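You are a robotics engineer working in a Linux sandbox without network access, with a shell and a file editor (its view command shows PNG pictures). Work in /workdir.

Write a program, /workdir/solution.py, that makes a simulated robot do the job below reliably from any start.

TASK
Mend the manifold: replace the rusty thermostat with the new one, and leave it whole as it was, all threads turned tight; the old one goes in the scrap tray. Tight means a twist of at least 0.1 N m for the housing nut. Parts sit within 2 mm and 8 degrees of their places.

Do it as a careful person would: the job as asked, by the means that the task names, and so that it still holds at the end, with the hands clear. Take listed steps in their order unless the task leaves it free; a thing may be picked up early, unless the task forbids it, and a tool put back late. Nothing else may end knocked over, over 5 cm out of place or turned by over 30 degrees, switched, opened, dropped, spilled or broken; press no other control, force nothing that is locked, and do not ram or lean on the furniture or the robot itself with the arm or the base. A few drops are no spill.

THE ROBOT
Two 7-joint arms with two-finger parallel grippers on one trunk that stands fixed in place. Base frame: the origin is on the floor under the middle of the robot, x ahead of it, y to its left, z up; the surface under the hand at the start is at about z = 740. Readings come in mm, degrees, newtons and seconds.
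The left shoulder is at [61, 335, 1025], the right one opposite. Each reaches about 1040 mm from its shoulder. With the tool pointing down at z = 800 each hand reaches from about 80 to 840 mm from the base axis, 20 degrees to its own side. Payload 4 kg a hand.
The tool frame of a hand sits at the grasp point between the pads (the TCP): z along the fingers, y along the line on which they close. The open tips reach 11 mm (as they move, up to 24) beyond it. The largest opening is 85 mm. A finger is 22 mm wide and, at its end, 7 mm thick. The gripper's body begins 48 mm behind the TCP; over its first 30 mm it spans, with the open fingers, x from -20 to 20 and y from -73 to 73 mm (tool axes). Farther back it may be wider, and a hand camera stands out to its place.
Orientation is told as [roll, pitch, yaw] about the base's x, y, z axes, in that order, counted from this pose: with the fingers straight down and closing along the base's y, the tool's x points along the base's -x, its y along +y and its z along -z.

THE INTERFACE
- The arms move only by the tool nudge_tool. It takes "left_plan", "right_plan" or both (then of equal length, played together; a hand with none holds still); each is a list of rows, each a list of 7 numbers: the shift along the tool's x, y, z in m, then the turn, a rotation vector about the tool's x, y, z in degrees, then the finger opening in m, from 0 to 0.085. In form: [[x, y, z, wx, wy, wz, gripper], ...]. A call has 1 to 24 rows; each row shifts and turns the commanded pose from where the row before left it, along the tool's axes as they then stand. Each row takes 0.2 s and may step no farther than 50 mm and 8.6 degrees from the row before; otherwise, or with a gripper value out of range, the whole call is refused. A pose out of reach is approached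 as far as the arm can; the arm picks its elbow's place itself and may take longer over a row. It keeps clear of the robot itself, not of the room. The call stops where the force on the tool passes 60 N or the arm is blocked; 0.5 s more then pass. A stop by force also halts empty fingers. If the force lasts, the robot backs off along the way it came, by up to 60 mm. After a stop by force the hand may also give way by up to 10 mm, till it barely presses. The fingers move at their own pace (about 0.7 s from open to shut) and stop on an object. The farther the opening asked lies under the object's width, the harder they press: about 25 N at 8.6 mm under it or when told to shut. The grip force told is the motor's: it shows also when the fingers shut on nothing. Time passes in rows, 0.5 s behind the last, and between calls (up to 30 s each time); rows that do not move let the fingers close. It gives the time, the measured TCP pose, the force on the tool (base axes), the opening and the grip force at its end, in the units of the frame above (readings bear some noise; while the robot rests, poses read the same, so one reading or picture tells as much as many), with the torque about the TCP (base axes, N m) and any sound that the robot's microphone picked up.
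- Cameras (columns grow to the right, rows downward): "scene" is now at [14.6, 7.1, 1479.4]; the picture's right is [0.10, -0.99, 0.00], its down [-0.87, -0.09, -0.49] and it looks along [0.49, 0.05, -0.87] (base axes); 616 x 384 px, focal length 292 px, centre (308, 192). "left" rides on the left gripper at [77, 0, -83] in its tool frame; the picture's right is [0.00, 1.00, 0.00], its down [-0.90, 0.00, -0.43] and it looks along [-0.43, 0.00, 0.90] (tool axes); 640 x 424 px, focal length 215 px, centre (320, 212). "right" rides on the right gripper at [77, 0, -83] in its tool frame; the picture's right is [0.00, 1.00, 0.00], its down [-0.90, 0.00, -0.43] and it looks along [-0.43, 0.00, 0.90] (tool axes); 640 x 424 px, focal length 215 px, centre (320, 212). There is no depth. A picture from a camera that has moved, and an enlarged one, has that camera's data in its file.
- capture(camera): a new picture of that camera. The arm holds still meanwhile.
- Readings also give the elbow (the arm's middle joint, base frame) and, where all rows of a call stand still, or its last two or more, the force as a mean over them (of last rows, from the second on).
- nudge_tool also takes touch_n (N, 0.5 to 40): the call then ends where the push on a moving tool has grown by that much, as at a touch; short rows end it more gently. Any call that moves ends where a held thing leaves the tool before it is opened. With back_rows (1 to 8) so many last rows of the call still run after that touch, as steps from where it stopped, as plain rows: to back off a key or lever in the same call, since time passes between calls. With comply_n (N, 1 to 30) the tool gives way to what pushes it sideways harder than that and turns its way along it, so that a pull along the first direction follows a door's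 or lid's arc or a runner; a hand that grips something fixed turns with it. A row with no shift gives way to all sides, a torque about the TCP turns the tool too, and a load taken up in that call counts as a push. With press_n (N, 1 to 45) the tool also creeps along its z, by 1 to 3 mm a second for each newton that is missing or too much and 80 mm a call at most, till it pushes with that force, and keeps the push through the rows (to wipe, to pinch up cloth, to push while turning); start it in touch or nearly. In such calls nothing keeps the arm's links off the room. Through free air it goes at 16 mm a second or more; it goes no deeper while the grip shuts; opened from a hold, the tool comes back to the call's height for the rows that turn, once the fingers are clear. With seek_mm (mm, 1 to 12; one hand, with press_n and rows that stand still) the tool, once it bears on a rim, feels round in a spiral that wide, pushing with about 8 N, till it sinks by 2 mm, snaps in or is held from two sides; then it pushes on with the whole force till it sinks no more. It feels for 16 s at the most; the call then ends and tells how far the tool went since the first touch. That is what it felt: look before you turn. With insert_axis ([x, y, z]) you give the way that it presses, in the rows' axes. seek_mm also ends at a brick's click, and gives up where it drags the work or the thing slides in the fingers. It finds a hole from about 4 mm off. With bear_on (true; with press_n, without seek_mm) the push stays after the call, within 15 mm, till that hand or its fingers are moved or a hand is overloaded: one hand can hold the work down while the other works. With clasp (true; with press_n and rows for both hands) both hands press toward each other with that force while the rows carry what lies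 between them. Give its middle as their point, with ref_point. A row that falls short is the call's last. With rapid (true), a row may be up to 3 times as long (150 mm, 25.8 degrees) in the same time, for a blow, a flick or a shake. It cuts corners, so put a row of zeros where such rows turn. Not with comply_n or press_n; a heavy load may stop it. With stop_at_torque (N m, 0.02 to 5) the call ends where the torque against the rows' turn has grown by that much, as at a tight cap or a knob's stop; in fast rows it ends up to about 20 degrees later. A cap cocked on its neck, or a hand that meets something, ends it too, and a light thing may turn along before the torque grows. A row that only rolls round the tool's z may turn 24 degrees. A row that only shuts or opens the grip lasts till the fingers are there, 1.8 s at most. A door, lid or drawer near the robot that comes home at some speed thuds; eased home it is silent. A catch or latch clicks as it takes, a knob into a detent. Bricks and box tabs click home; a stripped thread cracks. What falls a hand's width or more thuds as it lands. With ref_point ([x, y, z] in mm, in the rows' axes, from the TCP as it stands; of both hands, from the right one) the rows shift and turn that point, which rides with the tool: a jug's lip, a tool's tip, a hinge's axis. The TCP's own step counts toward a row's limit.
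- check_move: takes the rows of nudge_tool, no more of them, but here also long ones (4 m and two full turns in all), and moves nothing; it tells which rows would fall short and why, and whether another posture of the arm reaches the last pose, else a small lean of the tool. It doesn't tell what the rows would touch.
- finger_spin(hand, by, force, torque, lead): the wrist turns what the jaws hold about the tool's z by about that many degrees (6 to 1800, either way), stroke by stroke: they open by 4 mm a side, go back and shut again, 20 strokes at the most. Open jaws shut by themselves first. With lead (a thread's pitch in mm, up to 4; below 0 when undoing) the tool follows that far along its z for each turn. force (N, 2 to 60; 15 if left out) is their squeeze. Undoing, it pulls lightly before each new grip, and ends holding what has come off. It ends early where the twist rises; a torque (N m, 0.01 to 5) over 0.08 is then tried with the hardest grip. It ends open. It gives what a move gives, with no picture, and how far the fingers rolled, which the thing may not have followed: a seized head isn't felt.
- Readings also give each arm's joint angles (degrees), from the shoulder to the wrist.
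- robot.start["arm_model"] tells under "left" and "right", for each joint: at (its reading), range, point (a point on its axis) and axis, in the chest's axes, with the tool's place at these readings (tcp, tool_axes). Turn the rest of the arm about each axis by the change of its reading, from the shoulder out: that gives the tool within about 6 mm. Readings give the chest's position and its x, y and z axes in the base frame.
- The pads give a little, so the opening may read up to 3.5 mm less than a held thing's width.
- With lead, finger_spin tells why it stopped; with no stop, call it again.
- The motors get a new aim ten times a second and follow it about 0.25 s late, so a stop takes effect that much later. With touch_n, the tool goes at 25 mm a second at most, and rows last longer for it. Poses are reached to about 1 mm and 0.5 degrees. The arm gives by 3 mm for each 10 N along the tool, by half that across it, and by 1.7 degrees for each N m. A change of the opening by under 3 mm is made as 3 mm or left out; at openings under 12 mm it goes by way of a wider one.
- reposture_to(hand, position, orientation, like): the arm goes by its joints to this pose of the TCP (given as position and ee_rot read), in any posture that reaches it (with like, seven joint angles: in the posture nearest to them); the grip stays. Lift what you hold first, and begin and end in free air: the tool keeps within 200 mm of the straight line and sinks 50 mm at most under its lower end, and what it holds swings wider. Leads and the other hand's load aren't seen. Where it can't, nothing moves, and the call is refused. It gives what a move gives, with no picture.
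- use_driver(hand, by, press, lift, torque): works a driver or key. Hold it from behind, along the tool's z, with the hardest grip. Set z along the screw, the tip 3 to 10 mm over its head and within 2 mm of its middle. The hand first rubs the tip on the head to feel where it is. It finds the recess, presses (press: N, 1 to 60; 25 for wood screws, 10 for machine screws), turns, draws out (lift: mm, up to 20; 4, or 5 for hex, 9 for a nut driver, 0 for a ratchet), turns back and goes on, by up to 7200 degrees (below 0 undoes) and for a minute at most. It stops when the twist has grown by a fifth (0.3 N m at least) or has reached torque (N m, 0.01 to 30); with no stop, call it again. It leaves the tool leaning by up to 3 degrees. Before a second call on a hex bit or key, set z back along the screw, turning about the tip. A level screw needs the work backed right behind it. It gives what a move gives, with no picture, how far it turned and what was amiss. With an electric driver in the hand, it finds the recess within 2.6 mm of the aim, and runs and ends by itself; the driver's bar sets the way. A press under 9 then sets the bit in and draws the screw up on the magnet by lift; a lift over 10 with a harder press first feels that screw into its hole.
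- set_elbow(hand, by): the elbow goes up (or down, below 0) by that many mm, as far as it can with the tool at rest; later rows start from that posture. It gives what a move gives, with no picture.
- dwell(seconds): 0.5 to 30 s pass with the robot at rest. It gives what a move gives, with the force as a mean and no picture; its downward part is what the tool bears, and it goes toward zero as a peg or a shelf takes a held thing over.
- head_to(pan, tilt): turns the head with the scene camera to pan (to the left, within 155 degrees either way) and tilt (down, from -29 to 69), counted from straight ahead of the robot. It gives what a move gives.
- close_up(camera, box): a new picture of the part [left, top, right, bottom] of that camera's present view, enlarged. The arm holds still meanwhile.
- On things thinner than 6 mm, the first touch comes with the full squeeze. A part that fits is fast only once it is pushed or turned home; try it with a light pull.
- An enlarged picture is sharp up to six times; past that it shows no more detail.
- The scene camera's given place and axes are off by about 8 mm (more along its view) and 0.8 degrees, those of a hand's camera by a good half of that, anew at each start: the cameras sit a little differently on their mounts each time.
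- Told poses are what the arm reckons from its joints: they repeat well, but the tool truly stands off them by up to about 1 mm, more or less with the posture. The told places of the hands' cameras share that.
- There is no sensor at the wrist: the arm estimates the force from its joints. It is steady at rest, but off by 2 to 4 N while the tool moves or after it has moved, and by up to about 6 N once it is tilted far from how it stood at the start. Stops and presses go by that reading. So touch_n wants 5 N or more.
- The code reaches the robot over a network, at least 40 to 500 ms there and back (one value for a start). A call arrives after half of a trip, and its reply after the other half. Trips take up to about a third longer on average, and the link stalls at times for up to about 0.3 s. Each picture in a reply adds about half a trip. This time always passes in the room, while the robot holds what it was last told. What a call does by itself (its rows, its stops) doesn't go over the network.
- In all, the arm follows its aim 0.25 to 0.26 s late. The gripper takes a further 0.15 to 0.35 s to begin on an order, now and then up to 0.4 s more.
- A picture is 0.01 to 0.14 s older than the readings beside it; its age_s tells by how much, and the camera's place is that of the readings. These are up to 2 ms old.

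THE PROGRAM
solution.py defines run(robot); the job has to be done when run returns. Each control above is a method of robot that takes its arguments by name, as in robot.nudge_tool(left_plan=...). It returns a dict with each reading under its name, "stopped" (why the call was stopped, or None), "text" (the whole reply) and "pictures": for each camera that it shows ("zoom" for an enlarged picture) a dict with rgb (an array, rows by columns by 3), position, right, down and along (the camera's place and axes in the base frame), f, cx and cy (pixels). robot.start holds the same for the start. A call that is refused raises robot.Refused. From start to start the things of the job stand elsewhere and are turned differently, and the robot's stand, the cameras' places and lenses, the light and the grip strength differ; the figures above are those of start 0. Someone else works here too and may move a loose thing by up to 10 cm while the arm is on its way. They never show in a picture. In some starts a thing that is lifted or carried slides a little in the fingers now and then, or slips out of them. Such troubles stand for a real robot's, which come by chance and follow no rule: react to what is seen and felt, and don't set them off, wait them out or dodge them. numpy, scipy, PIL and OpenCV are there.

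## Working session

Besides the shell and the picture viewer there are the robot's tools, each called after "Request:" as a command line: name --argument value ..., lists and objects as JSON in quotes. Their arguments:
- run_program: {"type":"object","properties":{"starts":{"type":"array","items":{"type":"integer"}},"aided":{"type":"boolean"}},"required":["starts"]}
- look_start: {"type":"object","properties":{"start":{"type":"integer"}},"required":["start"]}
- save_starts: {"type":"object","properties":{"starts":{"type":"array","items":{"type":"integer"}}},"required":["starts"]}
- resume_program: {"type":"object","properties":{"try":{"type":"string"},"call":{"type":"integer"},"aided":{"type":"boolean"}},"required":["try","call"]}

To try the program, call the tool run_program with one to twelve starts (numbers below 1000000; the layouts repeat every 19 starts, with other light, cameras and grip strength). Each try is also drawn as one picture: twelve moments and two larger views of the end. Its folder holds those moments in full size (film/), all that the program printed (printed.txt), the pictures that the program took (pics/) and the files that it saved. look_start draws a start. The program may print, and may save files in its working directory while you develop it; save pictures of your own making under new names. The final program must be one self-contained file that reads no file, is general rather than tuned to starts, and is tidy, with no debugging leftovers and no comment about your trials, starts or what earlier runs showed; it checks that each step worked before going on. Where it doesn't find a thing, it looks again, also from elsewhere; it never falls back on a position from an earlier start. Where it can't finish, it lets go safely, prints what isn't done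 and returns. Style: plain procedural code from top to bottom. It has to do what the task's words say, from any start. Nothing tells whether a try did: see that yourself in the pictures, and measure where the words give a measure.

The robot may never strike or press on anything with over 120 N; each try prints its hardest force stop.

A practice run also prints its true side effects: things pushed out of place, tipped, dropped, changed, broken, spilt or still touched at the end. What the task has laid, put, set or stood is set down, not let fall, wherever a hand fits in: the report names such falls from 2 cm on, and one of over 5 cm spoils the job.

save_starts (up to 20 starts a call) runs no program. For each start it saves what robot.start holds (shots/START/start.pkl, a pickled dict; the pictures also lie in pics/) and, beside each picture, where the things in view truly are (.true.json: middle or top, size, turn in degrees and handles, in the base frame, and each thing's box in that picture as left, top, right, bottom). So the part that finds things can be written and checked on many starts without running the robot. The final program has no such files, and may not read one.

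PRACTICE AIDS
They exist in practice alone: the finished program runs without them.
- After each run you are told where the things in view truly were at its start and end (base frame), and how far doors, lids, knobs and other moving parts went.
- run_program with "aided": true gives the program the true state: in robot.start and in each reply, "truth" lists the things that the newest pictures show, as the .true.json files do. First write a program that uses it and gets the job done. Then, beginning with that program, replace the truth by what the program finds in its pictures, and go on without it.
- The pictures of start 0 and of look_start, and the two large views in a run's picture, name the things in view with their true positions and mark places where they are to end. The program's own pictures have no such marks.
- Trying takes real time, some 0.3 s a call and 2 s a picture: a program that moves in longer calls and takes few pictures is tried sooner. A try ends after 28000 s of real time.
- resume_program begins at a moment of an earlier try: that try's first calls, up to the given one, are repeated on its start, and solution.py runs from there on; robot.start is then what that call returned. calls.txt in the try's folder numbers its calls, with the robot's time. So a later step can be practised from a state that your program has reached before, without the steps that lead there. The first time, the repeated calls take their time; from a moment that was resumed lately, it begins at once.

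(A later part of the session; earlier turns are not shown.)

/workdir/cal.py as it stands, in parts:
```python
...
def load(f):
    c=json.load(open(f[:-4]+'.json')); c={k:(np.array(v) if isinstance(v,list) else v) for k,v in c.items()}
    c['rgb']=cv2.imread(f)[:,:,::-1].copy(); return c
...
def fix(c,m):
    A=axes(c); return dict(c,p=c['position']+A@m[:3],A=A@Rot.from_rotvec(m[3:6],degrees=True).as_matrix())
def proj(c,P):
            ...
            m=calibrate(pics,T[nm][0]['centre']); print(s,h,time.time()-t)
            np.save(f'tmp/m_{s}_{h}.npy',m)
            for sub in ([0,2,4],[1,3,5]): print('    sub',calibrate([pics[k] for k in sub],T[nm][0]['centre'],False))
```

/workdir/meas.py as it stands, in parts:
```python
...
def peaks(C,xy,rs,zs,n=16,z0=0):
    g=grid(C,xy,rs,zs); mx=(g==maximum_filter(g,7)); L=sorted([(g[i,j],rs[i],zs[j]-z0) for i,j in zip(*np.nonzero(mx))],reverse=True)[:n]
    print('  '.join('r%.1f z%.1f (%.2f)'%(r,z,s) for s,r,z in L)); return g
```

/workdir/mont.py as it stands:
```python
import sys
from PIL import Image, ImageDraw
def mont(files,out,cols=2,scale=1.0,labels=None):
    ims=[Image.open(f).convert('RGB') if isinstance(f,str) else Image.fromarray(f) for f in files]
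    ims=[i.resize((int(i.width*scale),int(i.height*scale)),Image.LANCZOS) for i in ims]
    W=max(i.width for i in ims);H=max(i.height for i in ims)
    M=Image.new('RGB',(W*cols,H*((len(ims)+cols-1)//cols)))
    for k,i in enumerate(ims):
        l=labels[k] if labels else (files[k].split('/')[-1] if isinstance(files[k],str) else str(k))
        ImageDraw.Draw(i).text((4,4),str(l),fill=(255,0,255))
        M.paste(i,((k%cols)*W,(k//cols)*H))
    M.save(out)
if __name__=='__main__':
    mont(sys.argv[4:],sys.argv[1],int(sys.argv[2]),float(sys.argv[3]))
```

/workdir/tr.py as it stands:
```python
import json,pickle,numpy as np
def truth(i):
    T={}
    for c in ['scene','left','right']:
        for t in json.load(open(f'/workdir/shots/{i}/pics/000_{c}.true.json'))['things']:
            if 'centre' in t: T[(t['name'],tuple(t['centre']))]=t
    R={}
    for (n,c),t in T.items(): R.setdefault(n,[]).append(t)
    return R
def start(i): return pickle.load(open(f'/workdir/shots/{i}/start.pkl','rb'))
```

View /workdir/tmp/a.png

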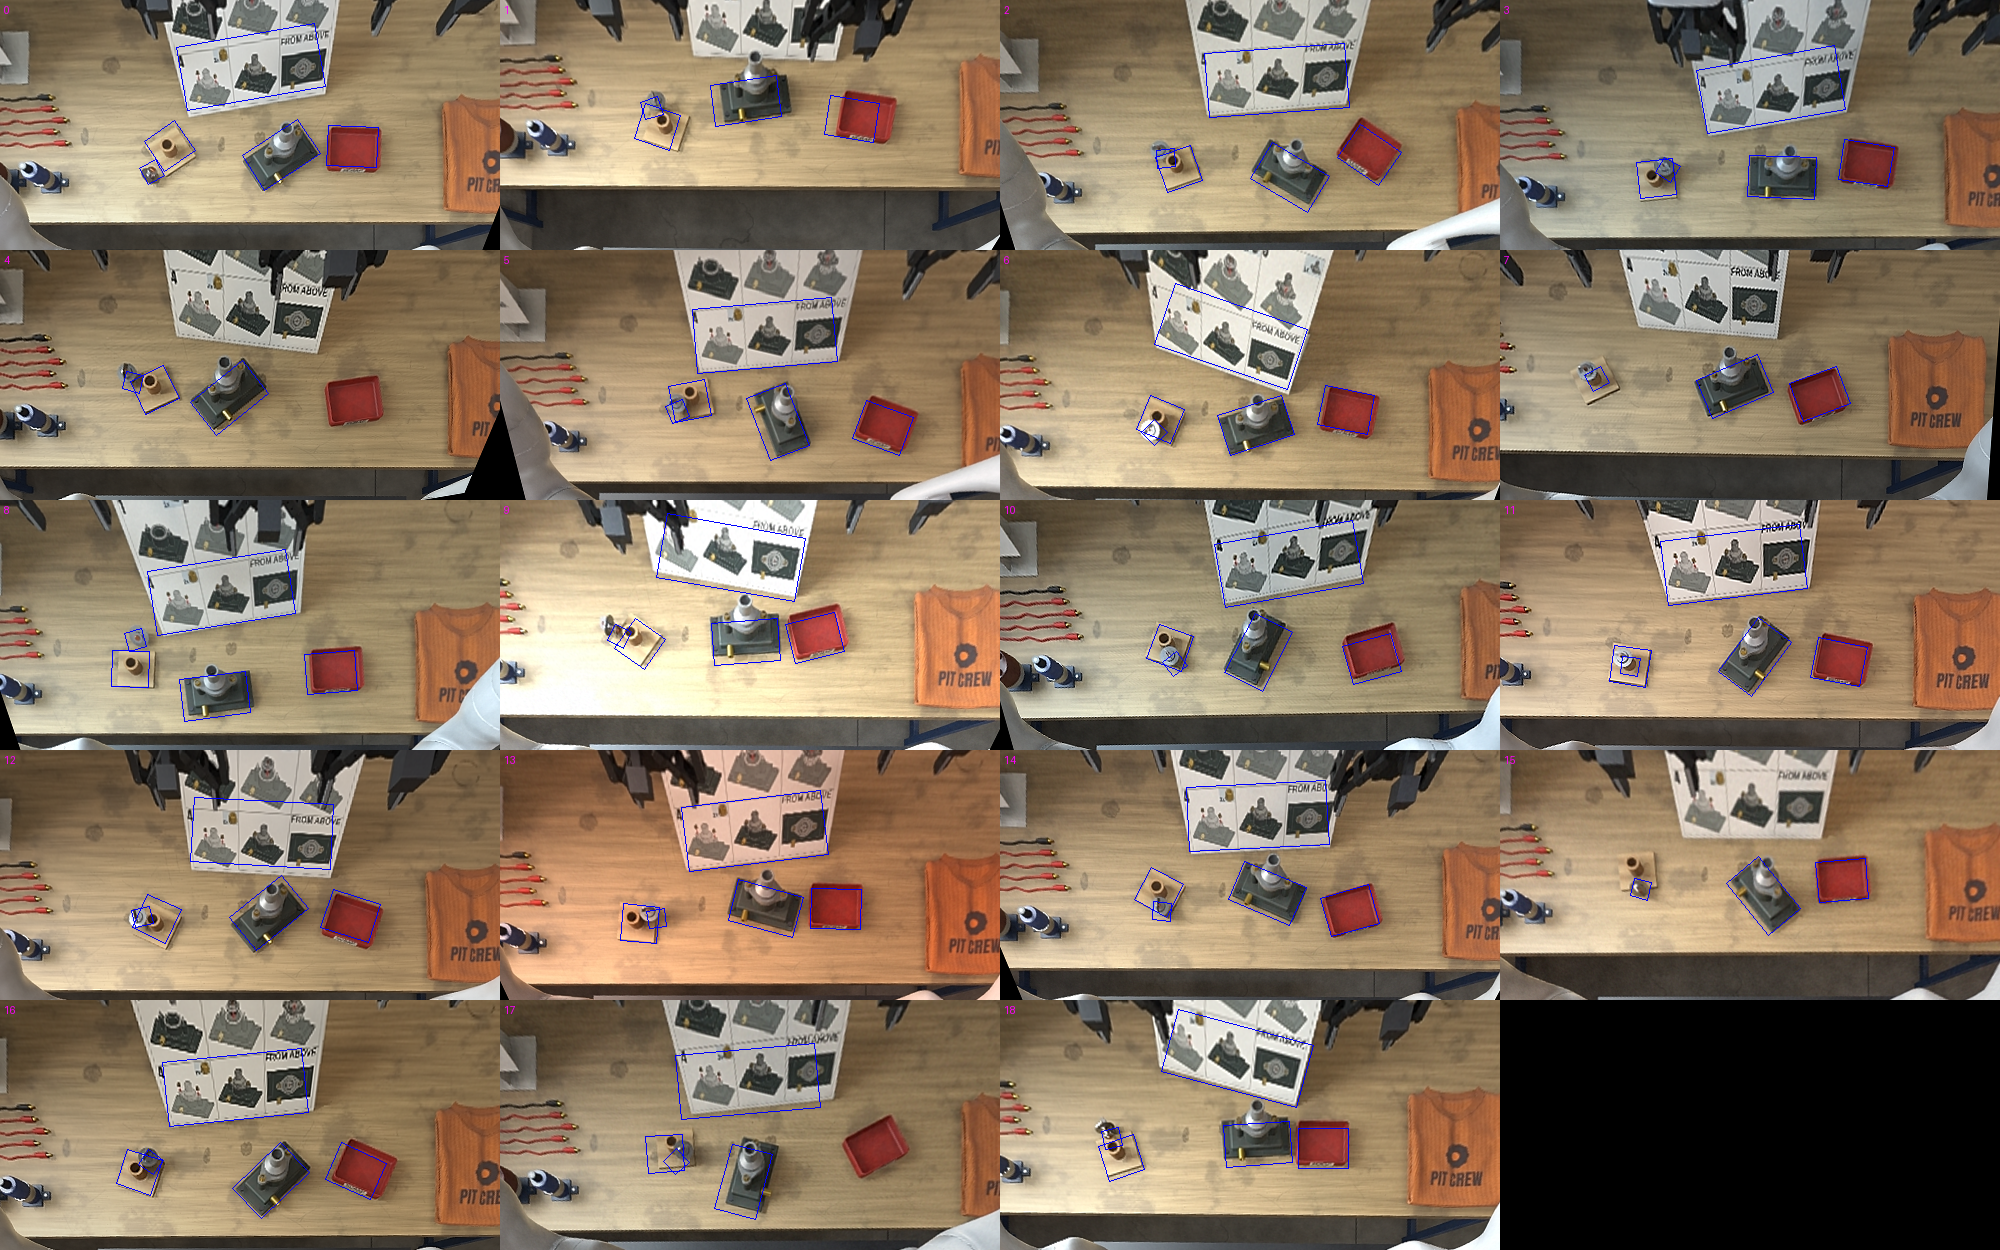

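```bash
mkdir -p /workdir/src && cd /workdir && cat > src/a_vision.py <<'EOF'
import math

import cv2
import numpy as np
from scipy.optimize import least_squares
from scipy.spatial.transform import Rotation

UP = np.array([0.0, 0.0, 1.0])
TABLE = 740.0
RANDOM = np.random.default_rng(0)


def unit(v):
    v = np.asarray(v, float)
    return v / (np.linalg.norm(v, axis=-1, keepdims=True) + 1e-12)


def turn(vector):
    """Rotation matrix (or matrices) of rotation vectors in degrees."""
    return Rotation.from_rotvec(np.array(vector, float), degrees=True).as_matrix()


def view_of(picture, error):
    axes = np.stack([picture["right"], picture["down"], picture["along"]], 1)
    u, _, vt = np.linalg.svd(axes)
    axes = u @ vt
    return {"rgb": np.asarray(picture["rgb"], np.uint8), "f": picture["f"],
            "centre": np.array([picture["cx"], picture["cy"]]) - 0.5,
            "at": picture["position"] + axes @ error[:3], "axes": axes @ turn(error[3:])}


def project(view, points):
    d = (points - view["at"]) @ view["axes"]
    return d[..., :2] / np.maximum(d[..., 2:], 1.0) * view["f"] + view["centre"]


def sight(view, pixels):
    d = (np.asarray(pixels, float) - view["centre"]) / view["f"]
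    return np.concatenate([d, np.ones_like(d[..., :1])], -1) @ view["axes"].T


def on_level(view, pixels, z):
    d = sight(view, pixels)
    return view["at"] + d * (z - view["at"][2]) / d[..., 2:]


def ring(radius, z, x=0.0, step=2.5):
    a = np.linspace(0, 2 * np.pi, max(16, int(2 * np.pi * radius / step)), endpoint=False)
    return np.c_[x + radius * np.cos(a), radius * np.sin(a), z + 0 * a, -np.sin(a), np.cos(a), 0 * a]


def path(corners, step=2.0):
    rows = []
    for a, b in zip(np.array(corners[:-1], float), np.array(corners[1:], float)):
        n = max(2, round(np.linalg.norm(b - a) / step))
        rows += [[*(a + (b - a) * (i + 0.5) / n), *unit(b - a)] for i in range(n)]
    return np.array(rows)


BINS = 12


def edge_distances(view):
    """For each direction, every pixel's distance to the nearest edge that runs that way."""
    if "edges" not in view:
        image = cv2.GaussianBlur(np.sqrt(view["rgb"].astype("f4") + 6), (0, 0), 1.3)
        gx, gy = cv2.Sobel(image, cv2.CV_32F, 1, 0), cv2.Sobel(image, cv2.CV_32F, 0, 1)
        grain = max(0.12, float(np.median(np.hypot(gx, gy).max(2))))
        edge = cv2.Canny((gx * 100 / grain).clip(-3e4, 3e4).astype("i2"), (gy * 100 / grain).clip(-3e4, 3e4).astype("i2"),
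                         220, 400, L2gradient=True) > 0
        across = np.arctan2(2 * (gx * gy).sum(2), (gx * gx - gy * gy).sum(2)) / 2
        way = (across / np.pi + 0.5) * BINS
        maps = np.empty((BINS, *edge.shape), "f4")
        for k in range(BINS):
            alike = np.abs((way - k + BINS / 2) % BINS - BINS / 2) < 1.3
            maps[k] = cv2.distanceTransform((~(edge & alike)).astype("u1"), cv2.DIST_L2, 5)
        maps[:, [0, -1]] = maps[:, :, [0, -1]] = 1e3
        view["edges"] = maps
    return view["edges"]


def seen_edges(model, eye):
    """The model's edge points that none of its discs hides from an eye at this place in its frame."""
    edges, discs = model["edges"], model["discs"]
    way = eye - edges[:, :3]
    share = (discs[:, 1] - edges[:, 2:3]) / (way[:, 2:] + 1e-9)
    x, y = edges[:, :1] + share * way[:, :1] - discs[:, 2], edges[:, 1:2] + share * way[:, 1:2]
    hidden = (share > 1e-4) & (share < 1) & (np.hypot(x, y) < discs[:, 0])
    return edges[~hidden.any(1)]


def match(model, views, places, turns, blur, stride=1):
    """How well the model's edges lie on the pictures' edges (0 to 1), for each of many similar poses."""
    total = 0
    for view in views:
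        maps = edge_distances(view)
        edges = seen_edges(model, (view["at"] - places[0]) @ turns[0])[::stride].astype("f4")
        to_camera = (turns.transpose(0, 2, 1) @ view["axes"]).astype("f4")
        point = edges[:, :3] @ to_camera + ((places - view["at"]) @ view["axes"]).astype("f4")[:, None]
        along = edges[:, 3:] @ to_camera
        depth = np.maximum(point[..., 2], 1)
        x, y = point[..., 0] / depth, point[..., 1] / depth
        way = np.arctan2(along[..., 1] - y * along[..., 2], along[..., 0] - x * along[..., 2])
        k = np.rint(way * (BINS / np.pi)).astype(int) % BINS
        u = np.rint(x * view["f"] + view["centre"][0]).astype(int).clip(0, maps.shape[2] - 1)
        v = np.rint(y * view["f"] + view["centre"][1]).astype(int).clip(0, maps.shape[1] - 1)
        off = maps[k, v, u] / np.maximum(blur * view["f"] / depth, 1.2)
        total = total + (1 / (1 + off * off)).mean(1)
    return total / len(views)


def refine(model, views, place, rotation, shift, twist, rounds=12, tries=160):
    """Shrinking random search round a pose; shift (mm) and twist (degrees) give its spread along each of the model's axes."""
    spread = np.r_[np.ones(3) * shift, np.ones(3) * twist]
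    for size in np.geomspace(1, 0.06 / max(spread[:3].max(), 0.3), rounds):
        step = RANDOM.normal(size=(tries, 6)) * spread * size * (RANDOM.random((tries, 6)) < 0.6)
        step[0] = 0
        blur = max(0.25, 0.6 * spread[:3].max() * size)
        score = match(model, views, place + step[:, :3] @ rotation.T, rotation @ turn(step[:, 3:]), blur)
        best = step[np.argsort(-score)[:4]].mean(0)
        place, rotation = place + rotation @ best[:3], rotation @ turn(best[3:])
    return float(match(model, views, place[None], rotation[None], 0.3)[0]), place, rotation
EOF
cat > dv.py <<'EOF'
import sys,glob,json,time
sys.path.insert(0,'/workdir')
exec(open('/workdir/src/a_vision.py').read())
from cal import load
from tr import truth,start
from mont import mont
np.set_printoptions(precision=2,suppress=True,linewidth=200)
def draw(view,model,p,R,edges=False):
    im=view['rgb'].copy()
    if edges: im[edge_distances(view).min(0)==0]=(0,255,255)
    for u,v in project(view,seen_edges(model,(view['at']-p)@R)[:,:3]@R.T+p):
        cv2.circle(im,(int(round(u*8)),int(round(v*8))),10,(255,0,255),-1,cv2.LINE_AA,3)
    return im
def frame(a,yaw=0):
    a=unit(a); ax=np.cross(UP,a); ang=np.degrees(np.arctan2(np.linalg.norm(ax),a[2]))
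    return turn(unit(ax+[1e-9,0,0])*ang)@turn([0,0,yaw])
def zooms(s,h,ks,run='011'):
    fs=sorted(glob.glob(f'runs/{run}_start{s}/pics/*_zoom.png')); m=np.load(f'tmp/m_{s}_{h}.npy')
    return [view_of(load(fs[k]),m) for k in ks]
EOF
cat > t1.py <<'EOF'
from dv import *
D=dict(edges=np.r_[ring(27,0),ring(27,2.5)],discs=np.array([[27,0,0],[27,2.5,0],[13,-24,0],[12,-12,0]]))
ims=[];out={}
for s in (0,9,3,5):
    V=zooms(s,'left',[0,1,2]); t=truth(s)['thermostat'][0]; c=np.array(t['centre'])
    t0=time.time(); L=[]
    for az in range(0,360,15):
        ti=np.radians(t['tilt']); a=np.array([np.sin(ti)*np.cos(np.radians(az)),np.sin(ti)*np.sin(np.radians(az)),np.cos(ti)])
        L.append(refine(D,V,c+4*a,frame(a),2,[5,5,0],8,60))
    sc,p,R=max(L,key=lambda x:x[0]); sc,p,R=refine(D,V,p,R,.5,[1,1,0])
    print(s,time.time()-t0,sc,p,R[:,2],np.degrees(np.arccos(R[2,2])),p-4*R[:,2]-c)
    ims+=[draw(v,D,p,R,True) for v in V]; out[s]=(p,R)
import pickle; pickle.dump(out,open('tmp/th.pkl','wb'))
mont(ims,'tmp/a.png',3,0.9)
EOF
python3 t1.py
```

```text
0 0.46223998069763184 0.844071090221405 [382.48 296.65 758.58] [-0.33  0.55 -0.77] 140.27755216034555 [-0.21  0.45 -0.35]
9 0.4522991180419922 0.7369776368141174 [491.26 394.56 766.38] [0.33 0.92 0.2 ] 78.47089761303425 [-1.05 -0.14  0.58]
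3 0.5066657066345215 0.7705813050270081 [391.25 247.48 777.86] [ 0.11 -0.13  0.99] 9.776527680908584 [-0.19  1.01 -0.08]
5 0.4678468704223633 0.7952750325202942 [414.38 217.16 776.89] [ 0. -0.  1.] 0.24158566402414985 [-0.63  0.16 -0.11]
```

View /workdir/tmp/a.png

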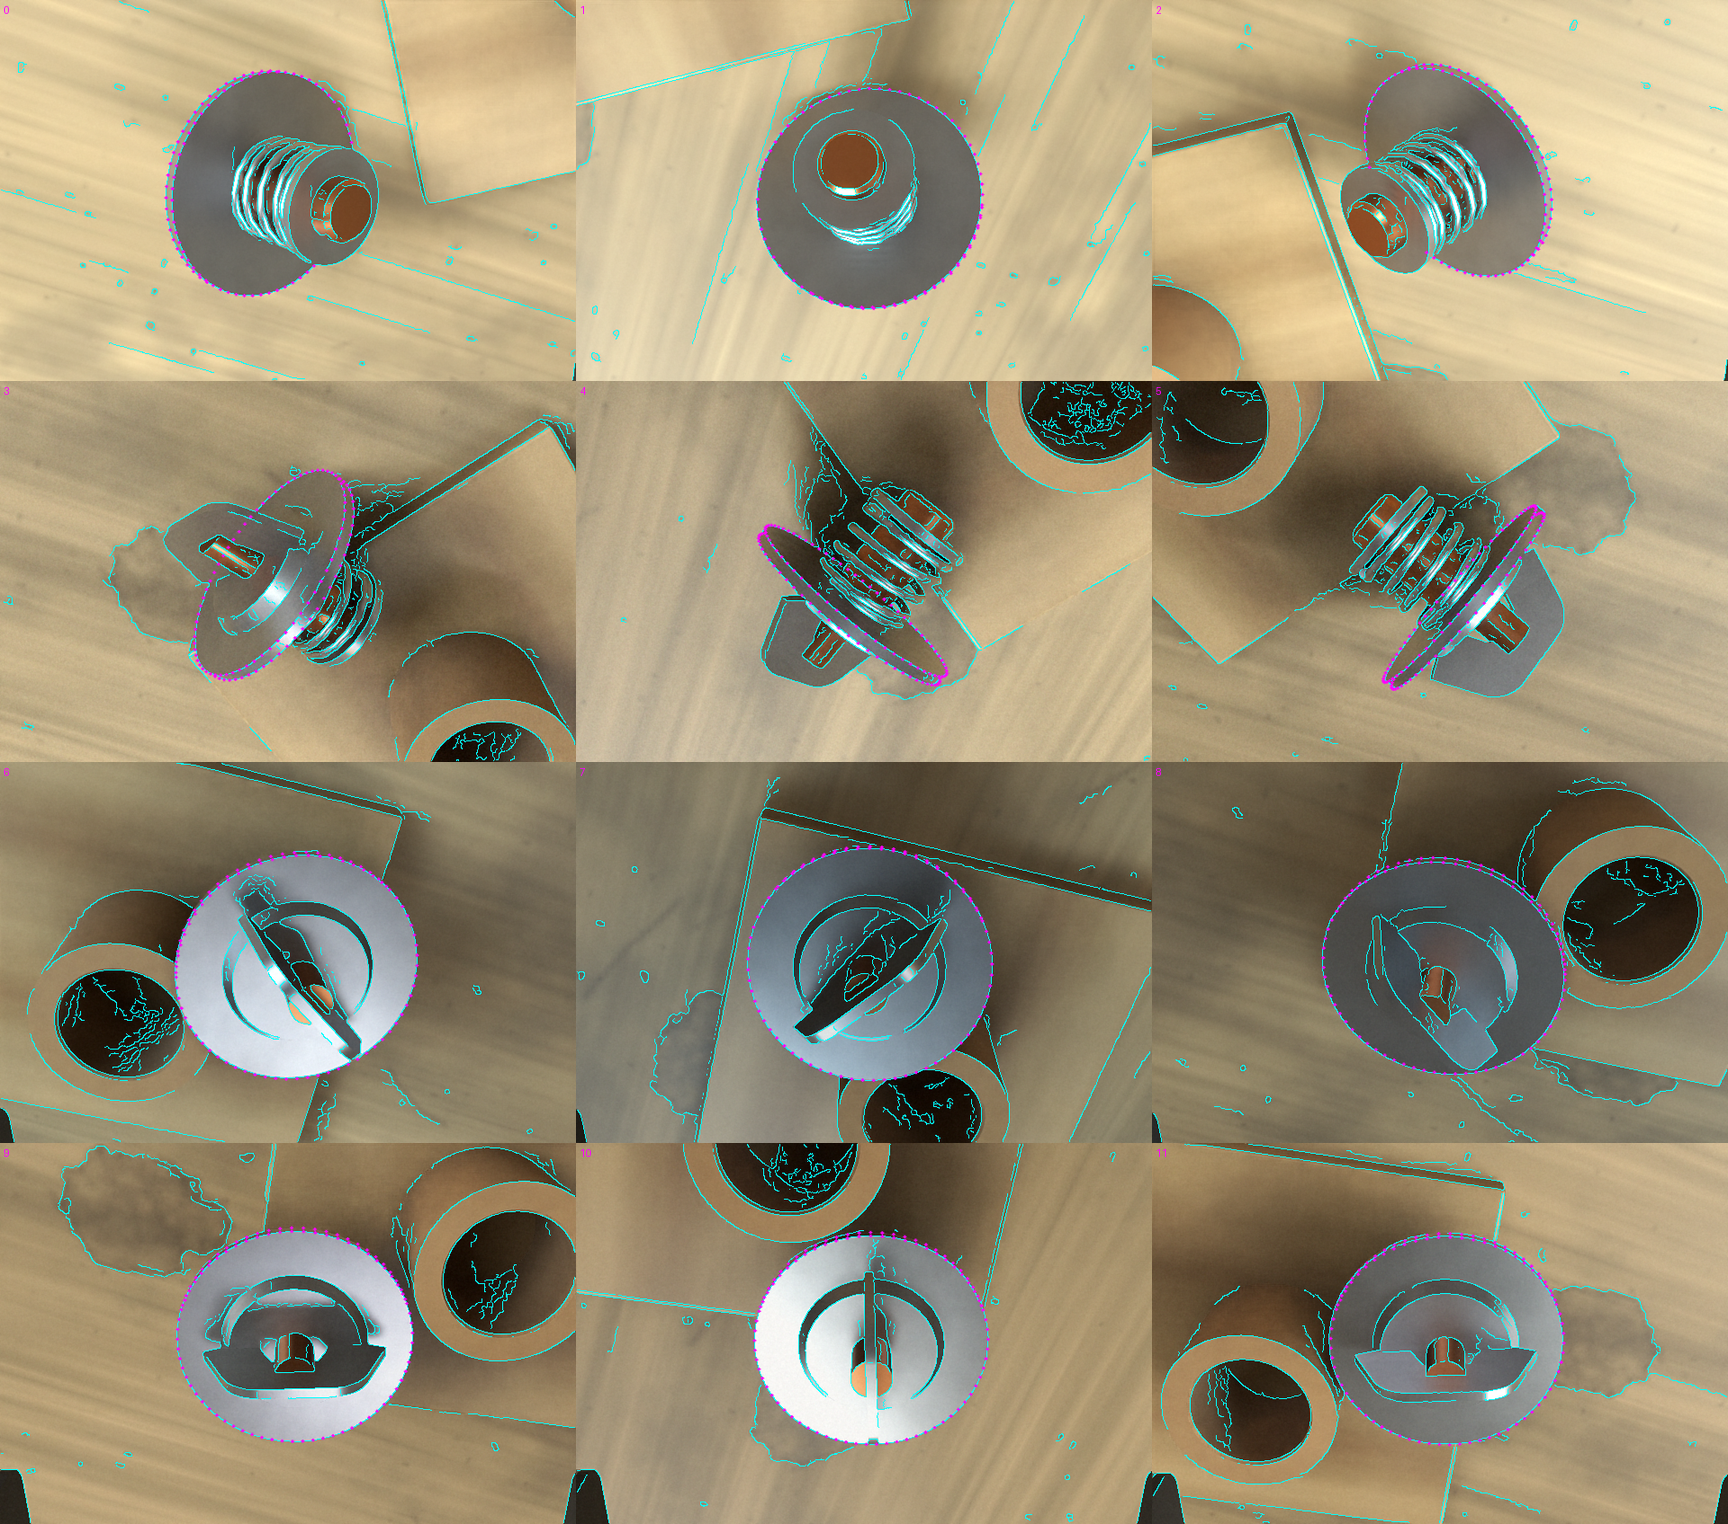

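```bash
cd /workdir && cat > t2.py <<'EOF'
from dv import *
import pickle
from scipy.ndimage import maximum_filter
out=pickle.load(open('tmp/th.pkl','rb')); ims=[]
none=np.zeros((1,3))
for s in (0,9,3,5):
    V=zooms(s,'left',[0,1,2]); p,R=out[s]
    rs=np.arange(3,28.5,.2); zs=np.arange(-31,21,.2)
    g=np.array([match(dict(edges=ring(r,0,step=1),discs=none),V,p+zs[:,None]*R[:,2],np.repeat(R[None],len(zs),0),.15) for r in rs])
    mx=g==maximum_filter(g,7); L=sorted([(g[i,j],rs[i],zs[j]) for i,j in zip(*np.nonzero(mx))],reverse=True)[:12]
    print(s,'  '.join('r%.1f z%.1f (%.2f)'%(r,z,q) for q,r,z in L))
    if s==0: continue
    B=dict(edges=np.r_[path([[-18,1,12],[-10,1,20],[10,1,20],[18,1,12]]),path([[-18,-1,12],[-10,-1,20],[10,-1,20],[18,-1,12]])],discs=none)
    ys=np.arange(0,180,.5); sc=match(B,V,np.repeat(p[None],len(ys),0),R@turn(ys[:,None]*UP),1.0); R=R@turn(ys[sc.argmax()]*UP); print(ys[sc.argmax()],np.degrees(np.arctan2(R[1,0],R[0,0])),truth(s)['thermostat'][0]['yaw'])
    for v in V:
        e=(v['at']-p)@R
        X,Z=np.meshgrid(np.arange(-30,30,.1),np.arange(25,-32,-.1))
        uv=project(v,np.stack([X,0*X+np.sign(e[1]),Z],-1)@R.T+p).astype('f4')
        im=cv2.remap(v['rgb'],uv[...,0],uv[...,1],cv2.INTER_CUBIC)
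        im[::50,::4]=255; im[::4,::50]=255; ims.append(im)
mont(ims,'tmp/a.png',3,1)
EOF
python3 t2.py
```

```text
0 r13.0 z-23.0 (0.73)  r27.0 z-0.0 (0.70)  r6.0 z-28.0 (0.63)  r7.0 z-26.8 (0.60)  r7.0 z-23.0 (0.47)  r27.6 z1.4 (0.46)  r12.6 z-2.2 (0.38)  r12.2 z-13.0 (0.38)  r12.2 z-3.2 (0.37)  r12.0 z-7.2 (0.36)  r11.2 z-2.0 (0.35)  r12.6 z-8.6 (0.34)
9 r13.0 z-20.8 (0.61)  r27.0 z-0.0 (0.60)  r3.4 z-17.8 (0.60)  r9.0 z-19.6 (0.58)  r3.6 z-28.0 (0.57)  r5.0 z-27.8 (0.56)  r11.4 z-18.0 (0.55)  r3.8 z-19.8 (0.54)  r10.4 z-20.8 (0.53)  r7.0 z-20.8 (0.52)  r26.8 z2.6 (0.52)  r5.0 z-17.8 (0.51)
59.5 17.970308473436805 -28.0
3 r27.0 z2.4 (0.77)  r15.0 z6.0 (0.53)  r16.8 z2.4 (0.53)  r4.4 z18.0 (0.41)  r4.4 z6.2 (0.34)  r3.4 z3.8 (0.31)  r6.4 z12.8 (0.21)  r13.8 z1.4 (0.19)  r13.6 z0.4 (0.19)  r7.0 z11.4 (0.18)  r19.2 z14.0 (0.16)  r3.0 z11.2 (0.16)
52.0 51.55492142458737 -122.0
5 r27.0 z2.4 (0.82)  r17.0 z2.6 (0.49)  r15.0 z6.0 (0.47)  r4.4 z17.8 (0.44)  r4.6 z6.4 (0.39)  r4.0 z5.0 (0.38)  r3.8 z4.2 (0.35)  r15.6 z-1.6 (0.30)  r15.2 z-2.4 (0.29)  r20.6 z12.2 (0.26)  r18.6 z15.0 (0.26)  r18.4 z6.4 (0.26)
112.0 111.99948973362798 112.0
```

View /workdir/tmp/a.png

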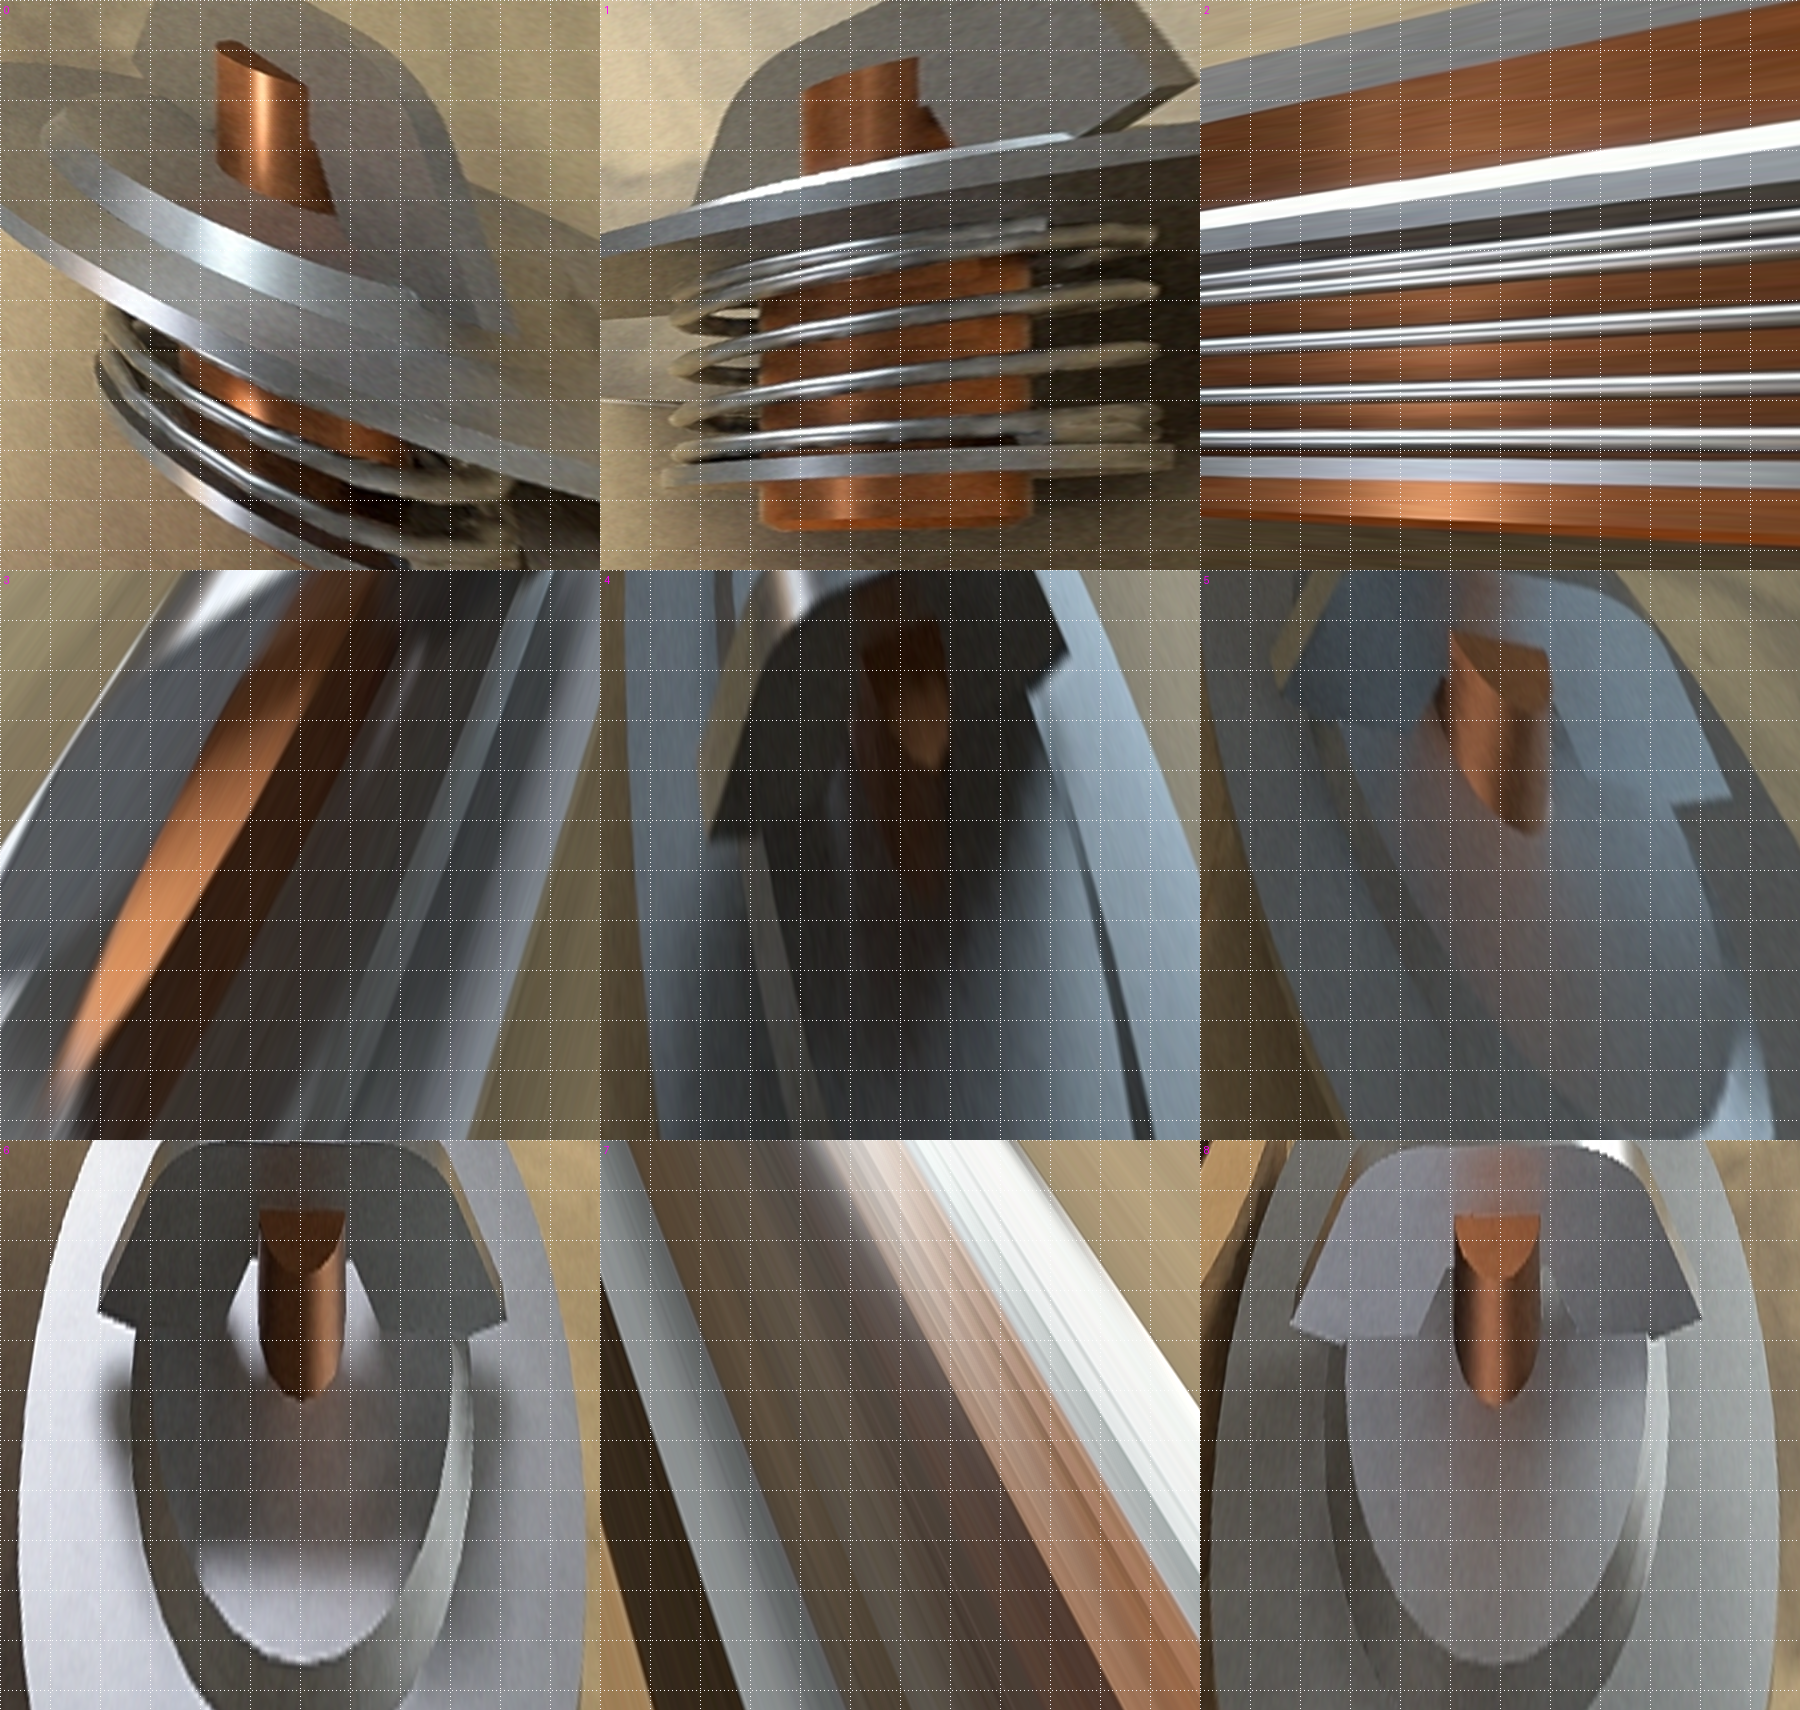

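```bash
cd /workdir && python3 -c "
from tr import *
from mont import mont
ims=[];lab=[]
for s in range(38):
    st=start(s)
    ims.append(st['pictures']['left']['rgb'][:300]); lab.append('%d L'%s)
    if s<10: ims.append(st['pictures']['right']['rgb'][:300]); lab.append('%d R'%s)
mont(ims,'tmp/a.png',6,0.5,lab)
print([ (s,start(s)['left_position'],start(s)['right_position'],start(s)['left_ee_rot'][2],start(s)['right_ee_rot'][2]) for s in range(0,19,2)])
"
```

```text
[(0, [445.9, 110.2, 1102.5], [403.0, -222.0, 1147.3], 0.1, 0.0), (2, [458.8, 32.5, 1150.9], [411.6, -355.0, 1089.2], 0.1, 0.0), (4, [464.1, 282.9, 1099.7], [368.2, -76.9, 1149.8], 0.0, 0.0), (6, [438.2, 139.5, 1100.7], [420.3, -186.6, 1157.3], 0.0, 0.0), (8, [384.5, 251.5, 1153.8], [376.1, -15.8, 1123.5], 0.1, 0.0), (10, [447.5, 104.9, 1127.5], [426.8, -170.9, 1111.0], 0.1, 0.0), (12, [446.9, 108.7, 1063.6], [349.0, -141.4, 1162.7], 0.0, 0.0), (14, [423.8, 178.7, 1139.0], [417.9, -192.4, 1077.9], 0.2, 0.0), (16, [432.6, 156.0, 1148.1], [408.9, -210.0, 1162.3], 0.0, 0.0), (18, [422.7, 180.0, 1097.7], [423.4, -180.2, 1092.3], 0.1, 0.2)]
```

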